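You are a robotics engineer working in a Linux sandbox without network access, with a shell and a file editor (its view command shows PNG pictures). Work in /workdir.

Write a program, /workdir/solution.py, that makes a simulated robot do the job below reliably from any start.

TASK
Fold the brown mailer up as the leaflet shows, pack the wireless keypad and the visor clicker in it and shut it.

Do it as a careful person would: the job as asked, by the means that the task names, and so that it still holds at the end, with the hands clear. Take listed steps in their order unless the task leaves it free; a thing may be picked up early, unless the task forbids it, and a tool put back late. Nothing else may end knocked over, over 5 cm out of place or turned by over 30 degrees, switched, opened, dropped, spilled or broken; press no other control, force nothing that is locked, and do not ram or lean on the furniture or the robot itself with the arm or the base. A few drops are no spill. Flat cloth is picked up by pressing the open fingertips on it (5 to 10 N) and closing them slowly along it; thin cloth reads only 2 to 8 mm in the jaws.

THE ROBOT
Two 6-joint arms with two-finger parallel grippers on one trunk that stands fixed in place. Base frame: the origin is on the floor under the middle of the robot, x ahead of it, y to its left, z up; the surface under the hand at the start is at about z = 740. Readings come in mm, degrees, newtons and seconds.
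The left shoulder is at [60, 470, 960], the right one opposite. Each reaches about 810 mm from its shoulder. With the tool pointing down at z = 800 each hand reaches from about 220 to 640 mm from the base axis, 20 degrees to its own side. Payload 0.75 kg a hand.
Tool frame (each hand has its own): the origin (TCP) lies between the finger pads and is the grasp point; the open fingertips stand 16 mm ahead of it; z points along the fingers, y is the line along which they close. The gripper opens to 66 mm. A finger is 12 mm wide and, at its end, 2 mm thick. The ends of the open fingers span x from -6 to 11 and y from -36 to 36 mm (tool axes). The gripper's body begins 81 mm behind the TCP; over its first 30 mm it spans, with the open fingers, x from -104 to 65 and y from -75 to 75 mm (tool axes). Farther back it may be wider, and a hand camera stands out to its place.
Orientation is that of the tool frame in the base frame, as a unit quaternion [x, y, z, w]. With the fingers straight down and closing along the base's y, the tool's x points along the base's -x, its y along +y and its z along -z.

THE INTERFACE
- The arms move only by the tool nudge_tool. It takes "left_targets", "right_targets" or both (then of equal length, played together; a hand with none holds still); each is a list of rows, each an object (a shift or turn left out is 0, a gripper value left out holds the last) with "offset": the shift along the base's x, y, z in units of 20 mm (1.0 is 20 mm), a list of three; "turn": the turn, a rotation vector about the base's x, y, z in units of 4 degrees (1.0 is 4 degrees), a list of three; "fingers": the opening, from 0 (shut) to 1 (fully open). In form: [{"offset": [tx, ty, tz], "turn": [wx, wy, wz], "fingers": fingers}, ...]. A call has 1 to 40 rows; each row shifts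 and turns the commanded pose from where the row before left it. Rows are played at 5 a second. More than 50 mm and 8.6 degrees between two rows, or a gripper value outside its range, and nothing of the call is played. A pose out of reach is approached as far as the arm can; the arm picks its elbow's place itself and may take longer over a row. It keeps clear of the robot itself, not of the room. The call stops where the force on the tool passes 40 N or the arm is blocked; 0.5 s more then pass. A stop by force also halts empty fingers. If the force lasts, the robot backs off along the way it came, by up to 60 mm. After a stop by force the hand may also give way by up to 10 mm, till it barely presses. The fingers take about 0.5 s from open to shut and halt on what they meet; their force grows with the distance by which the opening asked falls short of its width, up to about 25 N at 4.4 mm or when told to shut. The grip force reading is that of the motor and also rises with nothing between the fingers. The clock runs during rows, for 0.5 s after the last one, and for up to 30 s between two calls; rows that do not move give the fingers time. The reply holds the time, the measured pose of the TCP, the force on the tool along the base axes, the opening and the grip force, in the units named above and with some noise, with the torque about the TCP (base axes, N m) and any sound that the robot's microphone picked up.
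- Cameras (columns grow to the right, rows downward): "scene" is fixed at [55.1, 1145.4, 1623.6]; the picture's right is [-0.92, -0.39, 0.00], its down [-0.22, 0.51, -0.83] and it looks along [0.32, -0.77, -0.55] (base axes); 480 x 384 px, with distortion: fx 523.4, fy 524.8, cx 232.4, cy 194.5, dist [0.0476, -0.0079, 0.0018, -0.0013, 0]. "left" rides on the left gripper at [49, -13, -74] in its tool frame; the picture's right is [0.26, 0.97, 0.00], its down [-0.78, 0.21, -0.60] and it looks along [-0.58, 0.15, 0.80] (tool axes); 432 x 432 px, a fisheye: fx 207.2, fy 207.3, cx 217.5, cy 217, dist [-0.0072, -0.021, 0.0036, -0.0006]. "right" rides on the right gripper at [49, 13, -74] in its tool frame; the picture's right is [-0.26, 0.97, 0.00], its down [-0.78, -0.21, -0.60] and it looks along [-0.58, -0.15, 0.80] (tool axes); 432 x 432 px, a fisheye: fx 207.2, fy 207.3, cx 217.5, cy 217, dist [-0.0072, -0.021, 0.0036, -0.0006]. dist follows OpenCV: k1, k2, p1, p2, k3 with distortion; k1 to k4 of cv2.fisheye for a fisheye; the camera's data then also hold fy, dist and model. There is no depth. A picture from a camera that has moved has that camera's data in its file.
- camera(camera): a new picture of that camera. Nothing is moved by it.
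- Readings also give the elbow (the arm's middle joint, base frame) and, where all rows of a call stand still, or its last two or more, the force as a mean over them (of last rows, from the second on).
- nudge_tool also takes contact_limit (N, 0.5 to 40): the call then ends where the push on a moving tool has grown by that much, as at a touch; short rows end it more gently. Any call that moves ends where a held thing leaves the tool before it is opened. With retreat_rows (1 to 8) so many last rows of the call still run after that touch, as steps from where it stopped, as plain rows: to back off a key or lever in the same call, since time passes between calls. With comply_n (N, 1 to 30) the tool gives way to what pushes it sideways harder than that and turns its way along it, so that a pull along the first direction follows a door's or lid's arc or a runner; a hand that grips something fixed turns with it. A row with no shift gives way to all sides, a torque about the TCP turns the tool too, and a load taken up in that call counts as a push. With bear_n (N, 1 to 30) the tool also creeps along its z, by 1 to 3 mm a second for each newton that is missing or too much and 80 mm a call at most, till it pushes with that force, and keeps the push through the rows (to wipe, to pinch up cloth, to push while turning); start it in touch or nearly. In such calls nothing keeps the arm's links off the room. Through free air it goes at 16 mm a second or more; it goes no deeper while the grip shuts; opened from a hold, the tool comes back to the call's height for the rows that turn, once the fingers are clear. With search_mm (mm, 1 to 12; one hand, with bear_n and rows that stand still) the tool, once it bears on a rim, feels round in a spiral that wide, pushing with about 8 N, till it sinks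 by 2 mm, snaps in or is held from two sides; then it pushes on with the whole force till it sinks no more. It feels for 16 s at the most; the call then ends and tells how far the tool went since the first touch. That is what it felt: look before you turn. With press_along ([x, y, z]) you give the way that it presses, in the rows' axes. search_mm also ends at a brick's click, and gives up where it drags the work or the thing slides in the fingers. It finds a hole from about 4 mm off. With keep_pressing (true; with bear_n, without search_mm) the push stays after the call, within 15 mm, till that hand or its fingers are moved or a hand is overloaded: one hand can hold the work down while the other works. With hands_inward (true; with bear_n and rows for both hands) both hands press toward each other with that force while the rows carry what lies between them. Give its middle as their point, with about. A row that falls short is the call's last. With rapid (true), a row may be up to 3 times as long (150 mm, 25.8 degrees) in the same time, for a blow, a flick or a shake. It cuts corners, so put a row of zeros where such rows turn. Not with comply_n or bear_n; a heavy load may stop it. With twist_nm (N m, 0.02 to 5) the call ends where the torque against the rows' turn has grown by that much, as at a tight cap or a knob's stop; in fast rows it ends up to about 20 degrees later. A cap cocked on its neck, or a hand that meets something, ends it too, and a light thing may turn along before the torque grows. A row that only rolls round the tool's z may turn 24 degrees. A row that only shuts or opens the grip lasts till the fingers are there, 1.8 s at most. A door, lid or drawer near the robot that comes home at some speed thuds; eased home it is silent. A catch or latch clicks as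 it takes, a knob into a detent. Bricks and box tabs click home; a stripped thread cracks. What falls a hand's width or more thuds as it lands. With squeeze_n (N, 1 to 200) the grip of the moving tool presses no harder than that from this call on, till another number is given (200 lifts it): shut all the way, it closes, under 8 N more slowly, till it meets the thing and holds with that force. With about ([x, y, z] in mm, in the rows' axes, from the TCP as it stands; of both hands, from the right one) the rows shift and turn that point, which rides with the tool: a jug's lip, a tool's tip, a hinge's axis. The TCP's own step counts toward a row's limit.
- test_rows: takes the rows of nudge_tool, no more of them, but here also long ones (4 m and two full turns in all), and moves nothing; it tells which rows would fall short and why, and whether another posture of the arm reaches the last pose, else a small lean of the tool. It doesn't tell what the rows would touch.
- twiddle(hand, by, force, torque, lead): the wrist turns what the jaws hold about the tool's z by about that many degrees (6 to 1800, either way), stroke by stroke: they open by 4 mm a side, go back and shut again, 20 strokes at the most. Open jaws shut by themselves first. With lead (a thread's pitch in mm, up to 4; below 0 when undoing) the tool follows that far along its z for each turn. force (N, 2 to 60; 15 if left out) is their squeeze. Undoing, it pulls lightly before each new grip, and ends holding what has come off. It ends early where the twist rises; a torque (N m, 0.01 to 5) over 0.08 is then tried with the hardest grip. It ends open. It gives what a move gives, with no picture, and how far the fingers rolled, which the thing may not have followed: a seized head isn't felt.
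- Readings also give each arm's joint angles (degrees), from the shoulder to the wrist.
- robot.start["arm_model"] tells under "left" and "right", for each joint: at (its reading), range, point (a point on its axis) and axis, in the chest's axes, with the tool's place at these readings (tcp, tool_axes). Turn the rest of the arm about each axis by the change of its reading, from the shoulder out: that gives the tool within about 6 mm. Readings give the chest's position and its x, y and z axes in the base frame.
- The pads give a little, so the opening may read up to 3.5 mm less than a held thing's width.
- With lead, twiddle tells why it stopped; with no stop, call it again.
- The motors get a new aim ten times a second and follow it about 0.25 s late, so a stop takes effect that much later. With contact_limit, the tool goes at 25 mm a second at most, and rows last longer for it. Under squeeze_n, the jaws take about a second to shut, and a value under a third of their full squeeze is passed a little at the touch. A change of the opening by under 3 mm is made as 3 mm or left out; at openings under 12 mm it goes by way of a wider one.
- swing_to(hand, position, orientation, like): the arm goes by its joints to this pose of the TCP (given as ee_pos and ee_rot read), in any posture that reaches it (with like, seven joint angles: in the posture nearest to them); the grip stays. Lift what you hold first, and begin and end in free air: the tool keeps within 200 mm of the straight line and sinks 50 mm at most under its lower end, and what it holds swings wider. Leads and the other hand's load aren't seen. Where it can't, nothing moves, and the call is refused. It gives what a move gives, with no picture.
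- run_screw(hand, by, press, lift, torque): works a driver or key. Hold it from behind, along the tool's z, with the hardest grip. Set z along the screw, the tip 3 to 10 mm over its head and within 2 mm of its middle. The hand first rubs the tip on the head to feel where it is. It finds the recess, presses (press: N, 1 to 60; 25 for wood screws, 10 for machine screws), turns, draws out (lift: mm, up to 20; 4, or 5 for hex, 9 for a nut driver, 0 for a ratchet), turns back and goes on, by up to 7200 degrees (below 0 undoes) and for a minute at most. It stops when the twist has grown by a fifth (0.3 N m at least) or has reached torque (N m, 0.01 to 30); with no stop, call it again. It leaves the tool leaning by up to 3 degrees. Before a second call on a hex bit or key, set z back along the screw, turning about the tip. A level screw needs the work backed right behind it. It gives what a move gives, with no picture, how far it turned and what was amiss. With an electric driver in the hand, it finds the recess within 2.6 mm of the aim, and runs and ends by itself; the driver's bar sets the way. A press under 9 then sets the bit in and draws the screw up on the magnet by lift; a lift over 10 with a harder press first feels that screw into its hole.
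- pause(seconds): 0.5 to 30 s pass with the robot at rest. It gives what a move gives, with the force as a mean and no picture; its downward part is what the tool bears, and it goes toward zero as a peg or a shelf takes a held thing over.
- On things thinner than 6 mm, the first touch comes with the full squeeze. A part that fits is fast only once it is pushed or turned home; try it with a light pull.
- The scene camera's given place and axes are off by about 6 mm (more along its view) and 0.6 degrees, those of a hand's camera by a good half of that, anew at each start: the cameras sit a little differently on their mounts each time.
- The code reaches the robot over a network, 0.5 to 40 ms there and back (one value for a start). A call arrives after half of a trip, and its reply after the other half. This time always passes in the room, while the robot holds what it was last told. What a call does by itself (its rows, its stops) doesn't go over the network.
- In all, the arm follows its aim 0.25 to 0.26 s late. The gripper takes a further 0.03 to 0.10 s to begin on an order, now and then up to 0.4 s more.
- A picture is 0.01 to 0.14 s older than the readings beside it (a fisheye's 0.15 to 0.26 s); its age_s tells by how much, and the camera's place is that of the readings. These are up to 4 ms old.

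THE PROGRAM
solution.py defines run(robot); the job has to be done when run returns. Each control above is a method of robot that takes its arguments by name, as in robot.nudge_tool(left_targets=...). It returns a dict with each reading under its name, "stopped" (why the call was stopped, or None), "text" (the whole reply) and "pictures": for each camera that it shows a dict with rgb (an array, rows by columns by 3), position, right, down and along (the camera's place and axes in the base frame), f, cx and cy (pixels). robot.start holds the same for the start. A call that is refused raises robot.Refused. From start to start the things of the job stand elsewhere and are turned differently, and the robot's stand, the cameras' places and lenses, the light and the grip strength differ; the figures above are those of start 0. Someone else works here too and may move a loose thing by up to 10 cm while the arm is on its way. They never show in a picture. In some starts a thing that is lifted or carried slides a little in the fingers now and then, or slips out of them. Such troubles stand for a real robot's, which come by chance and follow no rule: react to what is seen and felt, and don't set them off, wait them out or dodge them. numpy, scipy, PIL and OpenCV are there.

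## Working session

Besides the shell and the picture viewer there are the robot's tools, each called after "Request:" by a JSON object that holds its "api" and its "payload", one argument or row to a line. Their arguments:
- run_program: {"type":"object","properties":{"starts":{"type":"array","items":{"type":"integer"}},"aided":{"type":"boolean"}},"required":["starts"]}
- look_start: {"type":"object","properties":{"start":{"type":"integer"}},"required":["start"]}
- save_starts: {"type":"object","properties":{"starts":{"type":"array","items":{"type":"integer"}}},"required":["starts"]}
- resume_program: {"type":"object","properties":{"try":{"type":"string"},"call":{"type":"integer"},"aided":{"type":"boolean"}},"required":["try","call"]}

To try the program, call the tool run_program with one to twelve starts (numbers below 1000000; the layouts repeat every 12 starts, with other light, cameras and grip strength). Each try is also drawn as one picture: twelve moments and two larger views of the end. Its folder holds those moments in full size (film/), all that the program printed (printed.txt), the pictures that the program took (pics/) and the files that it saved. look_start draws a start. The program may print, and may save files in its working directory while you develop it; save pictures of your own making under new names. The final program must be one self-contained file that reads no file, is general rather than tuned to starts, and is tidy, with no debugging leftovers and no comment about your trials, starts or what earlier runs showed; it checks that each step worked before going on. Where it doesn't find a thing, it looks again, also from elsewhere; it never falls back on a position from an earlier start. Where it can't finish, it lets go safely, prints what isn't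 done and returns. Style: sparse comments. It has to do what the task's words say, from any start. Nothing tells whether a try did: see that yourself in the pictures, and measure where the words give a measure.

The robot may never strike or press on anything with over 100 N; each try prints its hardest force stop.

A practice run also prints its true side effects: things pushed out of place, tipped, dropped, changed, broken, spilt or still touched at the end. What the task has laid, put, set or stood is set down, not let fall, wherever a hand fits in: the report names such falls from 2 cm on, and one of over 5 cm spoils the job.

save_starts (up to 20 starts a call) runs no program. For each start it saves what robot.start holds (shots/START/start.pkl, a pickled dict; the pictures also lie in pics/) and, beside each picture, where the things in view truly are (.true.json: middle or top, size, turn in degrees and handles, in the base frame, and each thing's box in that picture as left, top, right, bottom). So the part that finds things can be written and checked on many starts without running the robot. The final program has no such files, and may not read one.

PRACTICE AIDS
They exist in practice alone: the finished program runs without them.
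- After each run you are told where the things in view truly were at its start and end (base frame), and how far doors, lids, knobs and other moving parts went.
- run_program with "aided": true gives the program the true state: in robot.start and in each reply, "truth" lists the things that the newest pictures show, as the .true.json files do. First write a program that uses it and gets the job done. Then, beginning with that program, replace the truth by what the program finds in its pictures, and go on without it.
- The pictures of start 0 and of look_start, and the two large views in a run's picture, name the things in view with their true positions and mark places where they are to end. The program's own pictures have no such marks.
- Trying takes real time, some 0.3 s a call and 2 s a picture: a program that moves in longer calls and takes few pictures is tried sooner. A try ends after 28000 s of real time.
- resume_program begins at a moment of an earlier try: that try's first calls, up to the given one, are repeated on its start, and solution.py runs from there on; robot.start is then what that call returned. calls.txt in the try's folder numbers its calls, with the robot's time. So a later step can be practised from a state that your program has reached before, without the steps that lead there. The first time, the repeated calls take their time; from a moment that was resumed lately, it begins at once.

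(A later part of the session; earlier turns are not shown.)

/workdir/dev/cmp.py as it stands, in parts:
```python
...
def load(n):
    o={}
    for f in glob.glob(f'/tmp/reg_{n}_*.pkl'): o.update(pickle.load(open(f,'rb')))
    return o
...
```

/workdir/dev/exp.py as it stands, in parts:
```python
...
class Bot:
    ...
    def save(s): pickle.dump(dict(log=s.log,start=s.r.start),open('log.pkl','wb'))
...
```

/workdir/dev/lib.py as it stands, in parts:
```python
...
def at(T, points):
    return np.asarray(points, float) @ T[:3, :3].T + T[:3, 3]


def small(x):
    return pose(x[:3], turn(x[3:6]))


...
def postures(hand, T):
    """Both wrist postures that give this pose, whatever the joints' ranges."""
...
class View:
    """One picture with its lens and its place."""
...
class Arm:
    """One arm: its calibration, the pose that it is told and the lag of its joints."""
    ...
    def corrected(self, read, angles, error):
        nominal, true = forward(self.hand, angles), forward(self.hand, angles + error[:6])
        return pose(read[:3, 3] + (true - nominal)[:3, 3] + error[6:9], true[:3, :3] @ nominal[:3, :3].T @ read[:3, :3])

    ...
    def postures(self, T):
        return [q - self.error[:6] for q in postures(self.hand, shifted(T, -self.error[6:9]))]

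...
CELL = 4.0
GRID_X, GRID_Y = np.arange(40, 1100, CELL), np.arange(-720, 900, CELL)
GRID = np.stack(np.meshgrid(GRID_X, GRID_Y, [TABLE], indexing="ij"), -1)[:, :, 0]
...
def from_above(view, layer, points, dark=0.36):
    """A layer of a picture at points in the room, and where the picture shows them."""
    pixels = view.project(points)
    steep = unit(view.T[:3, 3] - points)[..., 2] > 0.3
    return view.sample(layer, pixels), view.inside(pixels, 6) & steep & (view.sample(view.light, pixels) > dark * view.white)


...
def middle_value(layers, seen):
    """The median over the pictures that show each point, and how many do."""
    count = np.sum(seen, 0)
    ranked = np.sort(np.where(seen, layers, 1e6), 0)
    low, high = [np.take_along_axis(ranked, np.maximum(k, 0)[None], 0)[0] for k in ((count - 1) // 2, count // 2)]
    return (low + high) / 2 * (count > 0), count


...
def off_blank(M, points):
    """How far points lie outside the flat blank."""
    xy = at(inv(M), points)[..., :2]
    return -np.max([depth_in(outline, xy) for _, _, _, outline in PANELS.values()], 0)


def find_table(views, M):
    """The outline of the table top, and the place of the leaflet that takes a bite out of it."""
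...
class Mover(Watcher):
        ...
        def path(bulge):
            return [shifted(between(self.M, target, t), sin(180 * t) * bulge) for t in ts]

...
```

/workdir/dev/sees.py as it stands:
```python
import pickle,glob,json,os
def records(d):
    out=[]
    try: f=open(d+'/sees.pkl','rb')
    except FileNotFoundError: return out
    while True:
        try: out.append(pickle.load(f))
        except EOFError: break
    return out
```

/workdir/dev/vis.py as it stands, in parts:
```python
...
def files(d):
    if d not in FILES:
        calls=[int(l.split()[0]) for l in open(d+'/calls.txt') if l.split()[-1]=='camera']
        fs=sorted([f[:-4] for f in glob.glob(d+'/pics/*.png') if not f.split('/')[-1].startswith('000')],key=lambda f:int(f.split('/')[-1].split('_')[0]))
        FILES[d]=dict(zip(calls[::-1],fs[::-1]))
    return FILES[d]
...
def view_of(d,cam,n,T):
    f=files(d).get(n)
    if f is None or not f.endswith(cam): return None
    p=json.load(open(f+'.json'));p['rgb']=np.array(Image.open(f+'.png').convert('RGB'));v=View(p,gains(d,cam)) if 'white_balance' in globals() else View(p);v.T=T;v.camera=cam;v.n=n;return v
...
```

```bash
cd /workdir; cat > dev/sv.py <<'E'
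# survey views of a run with the final calibration
from vis import *
import pickle
def survey(d):
    L=open(d+'/log.txt').read();m=re.search(r'MARK 0 call (\d+)',L);n0=int(m[1])
    cache=f'/tmp/sv_{os.path.basename(d)}.pkl';C=pickle.load(open(f'{d}/m/{n0}.pkl','rb'));F=files(d)
    ns=[n for n in sorted(F) if n<=n0 and not F[n].endswith('scene')][-26:];V=[view_of(d,F[n].split('_')[-1],n,None) for n in ns];M=C['world']['M']
    if not os.path.exists(cache):
        # camera poses: given pose with the calibrated errors (joint angles solved from the given camera place)
        Ts=[]
        S=pickle.load(open('/workdir/shots/55/start.pkl','rb'))
        for v in V:
            h=v.camera;a=Arm(h,S);p=S['pictures'][h];g=View(p,np.ones(3)).given;mount=inv(a.read)@g
            read=v.given@inv(mount);q=postures(h,read)[0];e=C['arms'][h]['error']
            Ts.append(a.corrected(read,q,e)@mount@small(e[9:]))
        pickle.dump(Ts,open(cache,'wb'))
    for v,T in zip(V,pickle.load(open(cache,'rb'))): v.T=T
    return V,M,C
E
cat > dev/t42.py <<'E'
from sv import *
ims=[]
for r in sys.argv[1:]:
    V,M,C=survey('/workdir/runs/'+r);away=off_blank(M,GRID);tints=[];seens=[]
    for view in V:
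        tint, seen = from_above(view, np.log(view.smooth + 5) @ np.float32([1, -1.5, 0.5]), GRID)
        ring = seen & (away > 12) & (away < 60)
        if ring.sum() > 200: tints.append(tint - np.median(tint[ring]));seens.append(seen)
    tint,count=middle_value(tints,seens)
    L=[[from_above(v,v.smooth[...,k],GRID) for v in V] for k in range(3)]
    rgb=np.stack([middle_value([a*200/v.white for (a,_),v in zip(l,V)],[s for _,s in l])[0] for l in L],-1)
    tb,lf=find_table(V,M)
    for im in (np.uint8(np.clip(rgb,0,255)),np.uint8(np.stack([np.clip(128+tint*1500,0,255)*(count>0)]*3,-1))):
        im=np.ascontiguousarray(im);px=lambda P:np.int32(np.c_[(P[:,1]-GRID_Y[0])/CELL,(P[:,0]-GRID_X[0])/CELL])
        cv2.polylines(im,[px(tb)],True,(255,0,0));cv2.polylines(im,[px(at(lf,[(-210,-97,0),(210,-97,0),(210,97,0),(-210,97,0)]))],True,(0,255,0))
        ims.append((Image.fromarray(im[::-1,::-1]),r))
S=Image.new('RGB',(405*4,265*((len(ims)+3)//4)))
for k,(i,t) in enumerate(ims): ImageDraw.Draw(i).text((3,3),t,fill=(255,255,0));S.paste(i,(405*(k%4),265*(k//4)))
S.save('/workdir/v/a.png')
E
timeout 300 python3 dev/t42.py 088_start223 088_start132 082_start134 082_start141 088_start233 088_start247 088_start143 080_start120
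```

```text
(no output)
```

View /workdir/v/a.png

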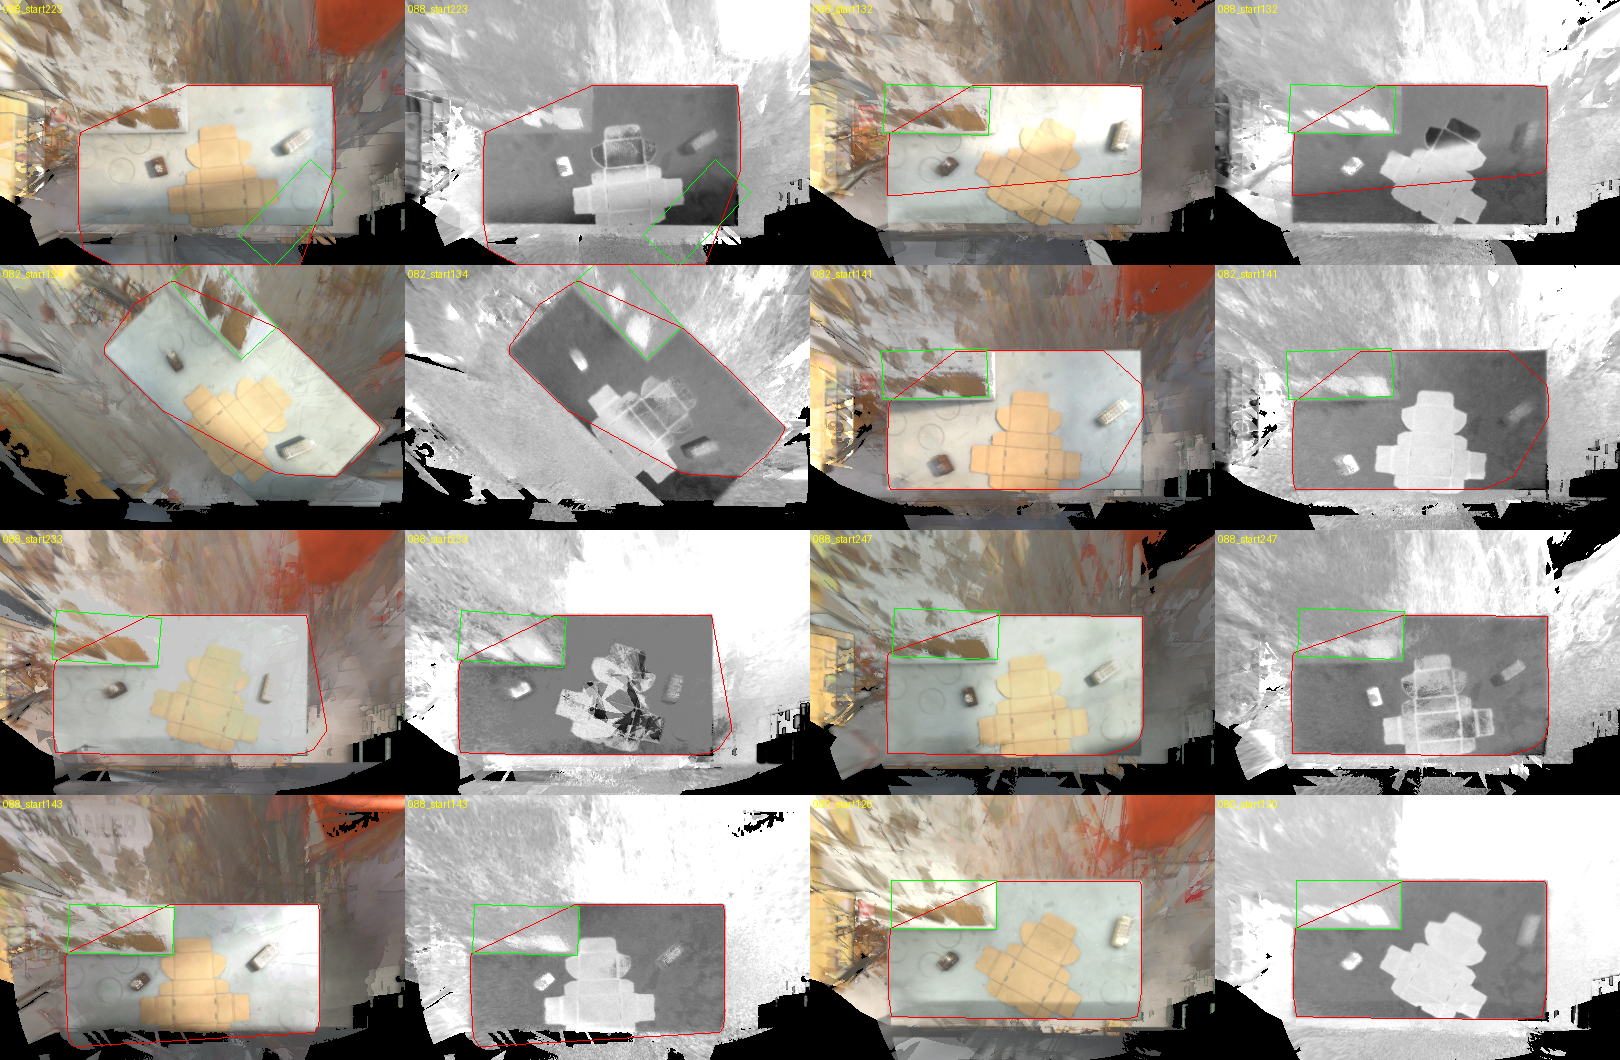

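```bash
cd /workdir; ls; ls src dev; wc -l src/*; cat src/i_find.py
```

```text
dev
pics
runs
shots
solution.py
src
start0
tools_truth.py
v
dev:
__pycache__
base.py
cal1.py
cal19.pkl
cal2.py
cal55.pkl
cmp.py
cu.py
dry.py
e1.py
e10.py
e11.py
e12.py
e13.py
e14.py
e15.py
e16.py
e17.py
e18.py
e2.py
e3.py
e4.py
e5.py
e5_walls.py
e6.py
e7.py
e8.py
e9.py
ed.py
exp.py
ff.py
final.py
fit0.py
fk.py
fr1.py
g1.py
g2.py
harness.py
harness_old.py
hk.py
hk2.py
hk3.py
hu.py
keys.py
kin.py
lg.py
lib.py
map.py
mk.py
off.py
pp.py
ps.py
r1.py
r2.py
rank.py
reg.py
rv.py
s2.py
sd.py
sees.py
sheet.py
st.py
sv.py
t1.py
t10.py
t11.py
t12.py
t13.py
t14.py
t15.py
t16.py
t17.py
t18.py
t19.py
t2.py
t20.py
t21.py
t22.py
t23.py
t24.py
t25.py
t26.py
t3.py
t4.py
t40.py
t41.py
t42.py
t5.py
t6.py
t7.py
t8.py
t9.py
top.py
vis.py
vs.py
vt.py
x.py

src:
a_geom.py
b_model.py
c_fit.py
d_arms.py
e_calib.py
f_shape.py
g_world.py
h_touch.py
i_find.py
j_look.py
k_move.py
l_fold.py
m_pack.py
m_shut.py
z_run.py
   212 src/a_geom.py
    85 src/b_model.py
   140 src/c_fit.py
   273 src/d_arms.py
    45 src/e_calib.py
    96 src/f_shape.py
   125 src/g_world.py
   276 src/h_touch.py
   159 src/i_find.py
   175 src/j_look.py
   289 src/k_move.py
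   336 src/l_fold.py
   100 src/m_pack.py
   174 src/m_shut.py
    93 src/z_run.py
  2578 total


# ------------------------------------------------ finding things on the table

CELL = 4.0
GRID_X, GRID_Y = np.arange(40, 1100, CELL), np.arange(-720, 900, CELL)
GRID = np.stack(np.meshgrid(GRID_X, GRID_Y, [TABLE], indexing="ij"), -1)[:, :, 0]
LEAFLET = Solid((0, -210, 210, -97, 97), (265, -210, 210, -3, 3), step=20.0)
ROUND_LEAFLET = Solid((0, -218, 218, -105, 105), (273, -218, 218, -9, 9), step=20.0)

# Size, and the print on the top face as patches of (x, y, width, length, grey).
ITEMS = {"clicker": ((40, 72, 17), [(0, 0, 39, 71, 0.25), (0, 21.5, 27, 12.5, 0.9), (0, 5, 27, 12.5, 0.9), (0, -23, 27, 5, 0.63)]),
         "keypad": ((46, 114, 18), [(0, 0, 46, 114, 1.0), (0, 45.5, 30, 5, 0.75), (0, -39, 35, 12, 0.22), (0, -39, 22, 5.5, 0.7)]
                    + [(x, y, *key) for x in (-12.5, 0, 12.5) for y in (26.7, 11.7, -3.3, -18.3)
                       for key in ((10, 11, 0.22), (4.5, 6.5, 0.75))])}
LEAST_LIKENESS = 0.73
MIDDLE_OF_KEYS = {"clicker": 13.25, "keypad": 4.2}


def from_above(view, layer, points, dark=0.36):
    """A layer of a picture at points in the room, and where the picture shows them."""
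    pixels = view.project(points)
    steep = unit(view.T[:3, 3] - points)[..., 2] > 0.3
    return view.sample(layer, pixels), view.inside(pixels, 6) & steep & (view.sample(view.light, pixels) > dark * view.white)


def patch(x, y, radius, cell, z=0.0):
    steps = np.arange(-radius, radius + 0.1, cell)
    return np.stack(np.meshgrid(x + steps, y + steps, [TABLE + z], indexing="ij"), -1)[:, :, 0]


def correlate(image, kernel):
    return cv2.filter2D(image.astype(np.float32), -1, kernel.astype(np.float32), borderType=cv2.BORDER_CONSTANT)


def middle_value(layers, seen):
    """The median over the pictures that show each point, and how many do."""
    count = np.sum(seen, 0)
    ranked = np.sort(np.where(seen, layers, 1e6), 0)
    low, high = [np.take_along_axis(ranked, np.maximum(k, 0)[None], 0)[0] for k in ((count - 1) // 2, count // 2)]
    return (low + high) / 2 * (count > 0), count


def guess_blank(view, yaws=range(-180, 180, 5)):
    """The place at which the flat blank best covers what is brown in a picture."""
    warm, seen = from_above(view, view.warm, GRID[::2, ::2])
    brown = np.where(seen, np.clip((warm - np.percentile(warm[seen], 30)) / 0.06 - 1, -1, 1), 0)
    brown *= 1 - 0.7 * from_above(view, view.glare, GRID[::2, ::2])[0]
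    best = (-np.inf, None)
    for yaw in yaws:
        shape = np.zeros((81, 81), np.uint8)
        for _, _, _, outline in PANELS.values():
            cv2.fillConvexPoly(shape, (outline @ rot(2, yaw)[:2, :2].T / (2 * CELL) + 40.5)[:, ::-1].astype(int), 1)
        kernel = 1.7 * shape - 0.7 * cv2.dilate(shape, np.ones((7, 7)))
        score = correlate(brown, kernel) * (norm(GRID[::2, ::2, :2], axis=2) < 650)
        i, j = np.unravel_index(score.argmax(), score.shape)
        best = max(best, (score[i, j] / np.abs(kernel).sum(), (GRID_X[2 * i], GRID_Y[2 * j], yaw)))
    return best


def off_blank(M, points):
    """How far points lie outside the flat blank."""
    xy = at(inv(M), points)[..., :2]
    return -np.max([depth_in(outline, xy) for _, _, _, outline in PANELS.values()], 0)


def find_table(views, M):
    """The outline of the table top, and the place of the leaflet that takes a bite out of it."""
    away, tints, seens = off_blank(M, GRID), [], []
    for view in views:
        tint, seen = from_above(view, np.log(view.smooth + 5) @ np.float32([1, -1.5, 0.5]), GRID)
        ring = seen & (away > 12) & (away < 60)
        if ring.sum() > 200:
            tints.append(tint - np.median(tint[ring]))
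            seens.append(seen)
    tint, count = middle_value(tints, seens)
    free = cv2.morphologyEx(((np.abs(tint) < 0.026) & (count > 0)).astype(np.uint8), cv2.MORPH_OPEN, np.ones((5, 5)))
    labels = cv2.connectedComponents(free)[1]
    free = np.isin(labels, labels[(away < 30) & (labels > 0)])
    corners = GRID[free][:, :2]
    outline = corners[ConvexHull(corners).vertices]
    free |= away < 10
    bite = ~free & (depth_in(outline, GRID[..., :2]) > 12)
    best, window = (-np.inf, None), patch(0, 0, 260, CELL)
    for yaw in np.arange(-180, 0, 1.5):
        out = (np.abs(window @ rot(2, yaw))[..., :2] - LEAFLET.high[:2]).max(-1)
        score = correlate(bite, out < 0) + correlate(free, np.where(out < 0, -1.0, out < 20))
        i, j = np.unravel_index(score.argmax(), score.shape)
        best = max(best, (score[i, j], (GRID_X[i], GRID_Y[j], yaw)))
    return outline, on_table(*best[1])


def weigh(view, table, things, middle):
    """Marks in a half-size picture what must be card and what cannot be. The robot is dark, and counts as neither."""
    pixels = np.stack(np.meshgrid(*[np.arange(0, n, 2) for n in view.light.shape[::-1]]), -1)
    eye, rays = view.T[:3, 3], view.rays(pixels)
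    ground = eye + rays * (TABLE - eye[2]) / np.minimum(rays[..., 2:], -1e-6)
    brown = np.clip((view.warm[::2, ::2] - view.neutral - 0.06) / 0.025, -1, 1)
    lit = cv2.erode(np.uint8(view.light > 0.36 * view.white), np.ones((3, 3)))[::2, ::2]
    view.evidence = np.where(brown > 0, depth_in(table, ground[..., :2]) > 0, lit) * brown * view.inside(pixels)
    view.evidence *= 1 - 0.7 * view.glare[::2, ::2]
    view.evidence *= min(norm(middle - eye) / view.focus[0] / 1.4, 1.2) ** 2  # a view from close by is not to outweigh the others
    for solid, T in things:
        hidden = cv2.fillConvexPoly(np.zeros(brown.shape), cv2.convexHull(np.int32(view.project(at(T, solid.points)) / 2)), 1)
        view.evidence[(hidden > 0) & ((brown > 0) | (solid is not ROUND_LEAFLET))] = 0


def printed(name, xy, blur):
    """The grey of an item's top face, and of the table round it."""
    grey = np.full(xy.shape[:-1], 0.6)
    for x, y, w, h, tone in ITEMS[name][1]:
        share = np.clip(0.5 - (np.abs(xy - (x, y)) - (w / 2, h / 2)) / (2 * blur), 0, 1).prod(-1)
        grey += share * (tone - grey)
    return grey


def likeness(name, view, place, cell=1.5):
    """How well a picture shows an item's print at a place (x, y, yaw, height), whatever shadows lie on it."""
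    P = np.stack(np.meshgrid(*[np.arange(2 - n / 2, n / 2 - 1.9, cell) for n in ITEMS[name][0][:2]], [place[3]]), -1)[:, :, 0]
    light, seen = from_above(view, view.light, at(on_table(*place[:3]), P), 0)
    a, b = [gaussian_filter(grey, 1 / cell) / gaussian_filter(grey, 17 / cell) for grey in (light + 5, printed(name, P[..., :2], 1.5))]
    return np.corrcoef(a.ravel(), b.ravel())[0, 1] if seen.all() and light.std() > 1 else 0.0


def seek_item(name, views, points):
    """The best matches for an item, either way round, in a grid of points at the height of its top."""
    cell, (w, h, _) = points[1, 0, 0] - points[0, 0, 0], ITEMS[name][0]
    layers, seens = zip(*[from_above(view, view.light / view.white, points, 0.12) for view in views])
    light, count = middle_value(layers, seens)
    found, window = [], patch(0, 0, 72, cell)
    for yaw in range(-180, 180, 8):
        xy = (window @ rot(2, yaw))[..., :2]
        mask = (np.abs(xy) < (w / 2 + 6, h / 2 + 6)).all(-1)
        kernel = printed(name, xy, cell)
        kernel = unit(((kernel - kernel[mask].mean()) * mask).ravel()).reshape(mask.shape)
        spread = correlate(light ** 2, mask) - correlate(light, mask) ** 2 / mask.sum()
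        score = correlate(light, kernel) / np.sqrt(np.abs(spread) + 1e-3 * mask.sum()) * (count > 0)
        i, j = np.unravel_index(score.argmax(), score.shape)
        found.append((score[i, j], (*points[i, j, :2], yaw)))
    best = max(found)[1]
    return [best] + [max(f for f in found if low < abs(wrap(f[1][2] - best[2])) <= low + 90)[1] for low in (40, 130)]


def find_item(name, views, around=None, radius=150, raised=0.0):
    """An item's place (x, y, yaw) on the table, or None."""
    z = ITEMS[name][0][2] + raised

    def fitted(first):
        scores = np.array([likeness(name, view, (*first, z), 3) for view in views])
        best = [views[k] for k in np.argsort(-scores)[:3] if scores[k] >= min(0.8 * scores.max(), scores.max())]
        fit = minimize(lambda x: -np.mean([likeness(name, view, (*x, z)) for view in best]), first, method="Nelder-Mead",
                       options={"initial_simplex": first + 3 * np.tri(4, 3, -1), "xatol": 0.2, "fatol": 0.002})
        return -fit.fun, tuple(fit.x)

    score, place = max(map(fitted, seek_item(name, views, GRID + z * UP if around is None else patch(*around[:2], radius, 2.5, z))))
    turned = (*at(on_table(*place), (0, 2 * MIDDLE_OF_KEYS[name], 0))[:2], place[2] + 180)
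    score, place = max((score, place), fitted(turned))
    print('item', name, np.array(place), round(score, 2))  # DEV
    return place if score > LEAST_LIKENESS else None
```

```bash
cd /workdir; cat src/j_look.py; cat dev/sv.py dev/t42.py dev/t41.py
```

```text
# ---------------------------------------------------------- keeping track

SURVEY = np.array([(55, 8, 74, 0, 92, 55), (42, 0, 85, 0, 58, 25), (30, -3, 90, 0, 80, 30), (5, -3, 90, 0, 80, 5)], float)
BLOCKS = {name: Solid((0, -w / 2, w / 2, -l / 2, l / 2), (h, -w / 2, w / 2, -l / 2, l / 2), step=8.0)
          for name, ((w, l, h), _) in ITEMS.items()}


# The shapes in which a wing, a side wall and the lid come to rest.
SHAPES = {"right wing": [{"right wing": 0}, {"right wing": 88}],
          "right outer": [side_angles(row) for row in ((3, 2, 8), (48, 4, 15), (50, 36, 14), (52, 52, 62), (90, 88, 92))],
          "tuck": [{"lid": lid, "tuck": tuck} for lid, tuck in ((9, 66), (52, 70), (90, 89))]}


def outward(hand, point, tilt, swivel=0.0, roll=0.0):
    """The tool, leaning away from its shoulder."""
    return lean(tilt, heading(point - shoulder(hand)) + swivel * SIDE[hand], roll * SIDE[hand])


def differ(A, B, mm=12.0, degrees=8.0):
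    miss = inv(A) @ B
    return norm(miss[:2, 3]) > mm or abs(heading(miss[:, 0])) > degrees


def showing_blank(views, place):
    """Those views whose cameras can be located against the flat blank."""
    frames, good = unfold(on_table(*place), {}), []
    for view in views:
        believed = view.T
        count, share = locate_camera(view, frames)
        view.T = believed
        good += [view] * bool(count > 90 and share > 0.6)
    return good


class Watcher(Folder):
    """Finding the things and following the mailer's shape."""

    table, scene, locked = None, None, ()

    def look_round(self, shift):
        H, views = self.hands, []
        for q in SURVEY - (shift, 0, 0, 0, 0, shift):
            H.run({h: H.arc(h, q) for h in HANDS}, 2)
            views += [H.look(h) for h in HANDS]
        return views

    def calibrate_on(self, views, place):
        place, residual = calibrate(self.hands, showing_blank(views, place), place)
        for view in views:
            view.T = self.hands.camera_pose(view, self.hands[view.camera].error)
        self.M = on_table(*place)
        self.table, leaflet = find_table(views, self.M)
        self.obstacles["leaflet"] = ROUND_LEAFLET, leaflet
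        return place, residual

    def survey(self):
        """Finds the blank, the table, the leaflet and the items, and calibrates the arms on the blank."""
        H = self.hands
        for h in HANDS:
            H.swing(h, np.r_[min(H[h].angles[0], 50), SURVEY[-1, 1:5], min(H[h].angles[5], 50)])
        for shift in (0, 8, 25):
            views = self.look_round(shift)
            guesses = sorted(map(guess_blank, views[:6]), reverse=True)
            place = next((place for _, place in guesses if len(showing_blank(views, place)) >= 3), None)
            if place is None:
                continue
            place, _ = self.calibrate_on(views, place)
            for h in HANDS:
                room = self.room(h)
                for q in viewpoints(H[h], self.M, 9, lambda q: room(arm_parts(H[h], q)) > 24):
                    self.travel(h, q, 22)
                    H.send({h: [H[h].told]}, 1)
                    views.append(H.look(h))
                self.travel(h, PARK, 22)
            place, residual = self.calibrate_on(views, place)
            print('calibrated', place, round(residual, 2), len(views))  # DEV
            if residual < 0.55 and len(showing_blank(views[8:], place)) >= 11:
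                for name in ITEMS:
                    self.note(name, find_item(name, views))
                return
        raise Trouble("the flat mailer is not to be seen")

    def note(self, name, place):
        self.obstacles.pop(name, None)
        if place is not None:
            self.obstacles[name] = BLOCKS[name], on_table(*place)
            self.last_seen[name] = on_table(*place)[:3, 3]

    def look_at(self, point):
        """A picture of a point of the table from well above it, or None."""
        for hand in sorted(HANDS, key=lambda h: norm(point - shoulder(h))):
            clearance = self.clearance(hand)
            for far, tilt, swivel in stances((185, 230, 290), (15, 30, 45, 0, 58), (0, 25, -25)):
                q = self.hands[hand].solve(pose(point, outward(hand, point, tilt, swivel)) @ pose((0, 0, -far)), 4)
                if q is not None and clearance(q) > 24:
                    self.park(OTHER[hand])
                    self.look_from(hand, q)
                    return self.hands.look(hand)
        return None

    def whereabouts(self, name):
        """Where an item lies; if it is lost, it is sought ever farther from where it was last seen."""
        if name not in self.obstacles:
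            last = self.last_seen.get(name, self.M[:3, 3])
            points = patch(*last[:2], 840, 140).reshape(-1, 3)
            points = points[(depth_in(self.table, points[:, :2]) > -50) & (norm(points[:, :2], axis=1) < 850)]
            for point in sorted(points, key=lambda point: norm(point - last))[:32]:
                view = self.look_at(point)
                self.note(name, view and find_item(name, [view], point, 130))
                if name in self.obstacles:
                    break
            else:
                raise Trouble(f"the {name} is not to be seen")
        return self.obstacles[name][1]

    def views(self, closely=False):
        """Pictures from where the hands are and from the scene camera; closely, first from above the front."""
        H, views = self.hands, []
        if closely:
            self.look_from(self.worker, self.lookout(self.worker, 1))
            views.append(H.look(self.worker))
            self.park(self.worker)
        views += [H.look(h) for h in HANDS]
        if self.scene is not None:
            views.append(H.look("scene"))
            views[-1].T = self.scene
        things = list(self.obstacles.values()) + [(BLOCKS[name], self.M @ place) for name, place in self.contents.items()]
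        for view in views:
            weigh(view, self.table, things, self.M[:3, 3])
        return views

    def state(self, shape=()):
        angles = {**self.angles, **self.mirrored(dict(shape))}
        return np.array([*self.M[:2, 3], heading(self.M[:, 0])] + [angles.get(name, 0.0) for name in CREASES])

    def see_blank(self):
        """Finds the flat blank anew, and the scene camera's place by it."""
        self.scene, flat = None, np.zeros(len(CREASES))
        views, spread = self.views(), np.r_[10, 10, 5, flat + 0.1]
        fits = [fit_mailer(views, [self.state()], spread)]
        if fits[0][1] < 0.6:
            guesses = [guess_blank(view, heading(self.M[:, 0]) + np.arange(-80, 81, 5))[1] for view in views]
            fits += [fit_mailer(views, [np.r_[guess, flat]], spread) for guess in guesses]
        x, share = max(fits, key=lambda fit: fit[1])
        if share < 0.4:
            raise Trouble("the flat mailer is not to be seen")
        self.M = on_table(*x[:3])
        scene = self.hands.look("scene")
        count, share = locate_camera(scene, self.frames(), 12)
        self.scene = scene.T if count > 120 and share > 0.55 else None
        print('blank', self.M[:2, 3], round(heading(self.M[:, 0]), 1), 'scene', count, round(share, 2))  # DEV

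    def see(self, *free, closely=False, unsure=False, parked=True):
        """Measures the mailer's place and its creases; the free ones may be far from where they are expected."""
        self.park(*[h for h in HANDS if parked and not self.hands[h].push.any()])
        priors = [self.state()] + [self.state(shape) for name in free if unsure for shape in SHAPES.get(name, ())]
        doubt = 35.0 if unsure and len(priors) == 1 else 18.0
        fixed = [name for name in CREASES if name.split()[0] in self.locked and "wing" not in name] + ["back", "front"] * bool(self.locked)
        creases = np.array([0.3 if name in fixed else doubt if self.named(name) in free else 3.0 for name in CREASES])
        views = self.views(closely)
        x, share = fit_mailer(views, priors, np.r_[5, 5, 2.5, creases])
        for spread in (np.r_[18, 18, 8, creases], np.r_[5, 5, 2.5, creases + (creases + 6) * (creases > 1)], np.r_[45, 45, 16, creases]):
            if share < 0.55:
                x, share = max((x, share), fit_mailer(views, priors, spread), key=lambda fit: fit[1])
        self.share = share  # DEV
        if share < 0.3:
            raise Trouble("the mailer is not to be seen")
        most = {"left wing": 92, "right wing": 92, "tuck": 72 if x[3 + CREASES.index("lid")] < 14 else 180}
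        self.M = on_table(*x[:3])
        self.angles.update({name: min(angle, most.get(name, 180)) for name, angle in zip(CREASES, x[3:]) if name not in fixed})

    def astray(self, target, mm=12.0, degrees=3.5):
        return differ(target, self.M, mm, degrees)
# survey views of a run with the final calibration
from vis import *
import pickle
def survey(d):
    L=open(d+'/log.txt').read();m=re.search(r'MARK 0 call (\d+)',L);n0=int(m[1])
    cache=f'/tmp/sv_{os.path.basename(d)}.pkl';C=pickle.load(open(f'{d}/m/{n0}.pkl','rb'));F=files(d)
    ns=[n for n in sorted(F) if n<=n0 and not F[n].endswith('scene')][-26:];V=[view_of(d,F[n].split('_')[-1],n,None) for n in ns];M=C['world']['M']
    if not os.path.exists(cache):
        # camera poses: given pose with the calibrated errors (joint angles solved from the given camera place)
        Ts=[]
        S=pickle.load(open('/workdir/shots/55/start.pkl','rb'))
        for v in V:
            h=v.camera;a=Arm(h,S);p=S['pictures'][h];g=View(p,np.ones(3)).given;mount=inv(a.read)@g
            read=v.given@inv(mount);q=postures(h,read)[0];e=C['arms'][h]['error']
            Ts.append(a.corrected(read,q,e)@mount@small(e[9:]))
        pickle.dump(Ts,open(cache,'wb'))
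    for v,T in zip(V,pickle.load(open(cache,'rb'))): v.T=T
    return V,M,C
from sv import *
ims=[]
for r in sys.argv[1:]:
    V,M,C=survey('/workdir/runs/'+r);away=off_blank(M,GRID);tints=[];seens=[]
    for view in V:
        tint, seen = from_above(view, np.log(view.smooth + 5) @ np.float32([1, -1.5, 0.5]), GRID)
        ring = seen & (away > 12) & (away < 60)
        if ring.sum() > 200: tints.append(tint - np.median(tint[ring]));seens.append(seen)
    tint,count=middle_value(tints,seens)
    L=[[from_above(v,v.smooth[...,k],GRID) for v in V] for k in range(3)]
    rgb=np.stack([middle_value([a*200/v.white for (a,_),v in zip(l,V)],[s for _,s in l])[0] for l in L],-1)
    tb,lf=find_table(V,M)
    for im in (np.uint8(np.clip(rgb,0,255)),np.uint8(np.stack([np.clip(128+tint*1500,0,255)*(count>0)]*3,-1))):
        im=np.ascontiguousarray(im);px=lambda P:np.int32(np.c_[(P[:,1]-GRID_Y[0])/CELL,(P[:,0]-GRID_X[0])/CELL])
        cv2.polylines(im,[px(tb)],True,(255,0,0));cv2.polylines(im,[px(at(lf,[(-210,-97,0),(210,-97,0),(210,97,0),(-210,97,0)]))],True,(0,255,0))
        ims.append((Image.fromarray(im[::-1,::-1]),r))
S=Image.new('RGB',(405*4,265*((len(ims)+3)//4)))
for k,(i,t) in enumerate(ims): ImageDraw.Draw(i).text((3,3),t,fill=(255,255,0));S.paste(i,(405*(k%4),265*(k//4)))
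S.save('/workdir/v/a.png')
from vis import *
import pickle
rows=[]
for d in sorted(glob.glob('/workdir/runs/08[028]_start*')):
    L=open(d+'/log.txt').read();m=re.search(r'MARK 0 call (\d+)',L)
    if not m: continue
    C=pickle.load(open(f'{d}/m/{m[1]}.pkl','rb'));s=int(d.split('start')[1]);T=C['obstacles']['leaflet'];tb=C['world']['table']
    (cx,cy),(w,h),a=cv2.minAreaRect(np.float32(tb))
    rows.append((s%12,s,np.round(T[:2,3]),round(heading(T[:,0])),'table',round(cx),round(cy),sorted((round(w),round(h))),round((a+22)%45-22),'area',round(ConvexHull(tb).volume/1e4),re.search(r'spot.*',L)[0]))
for r in sorted(rows,key=lambda r:r[:2]): print(*r)
```

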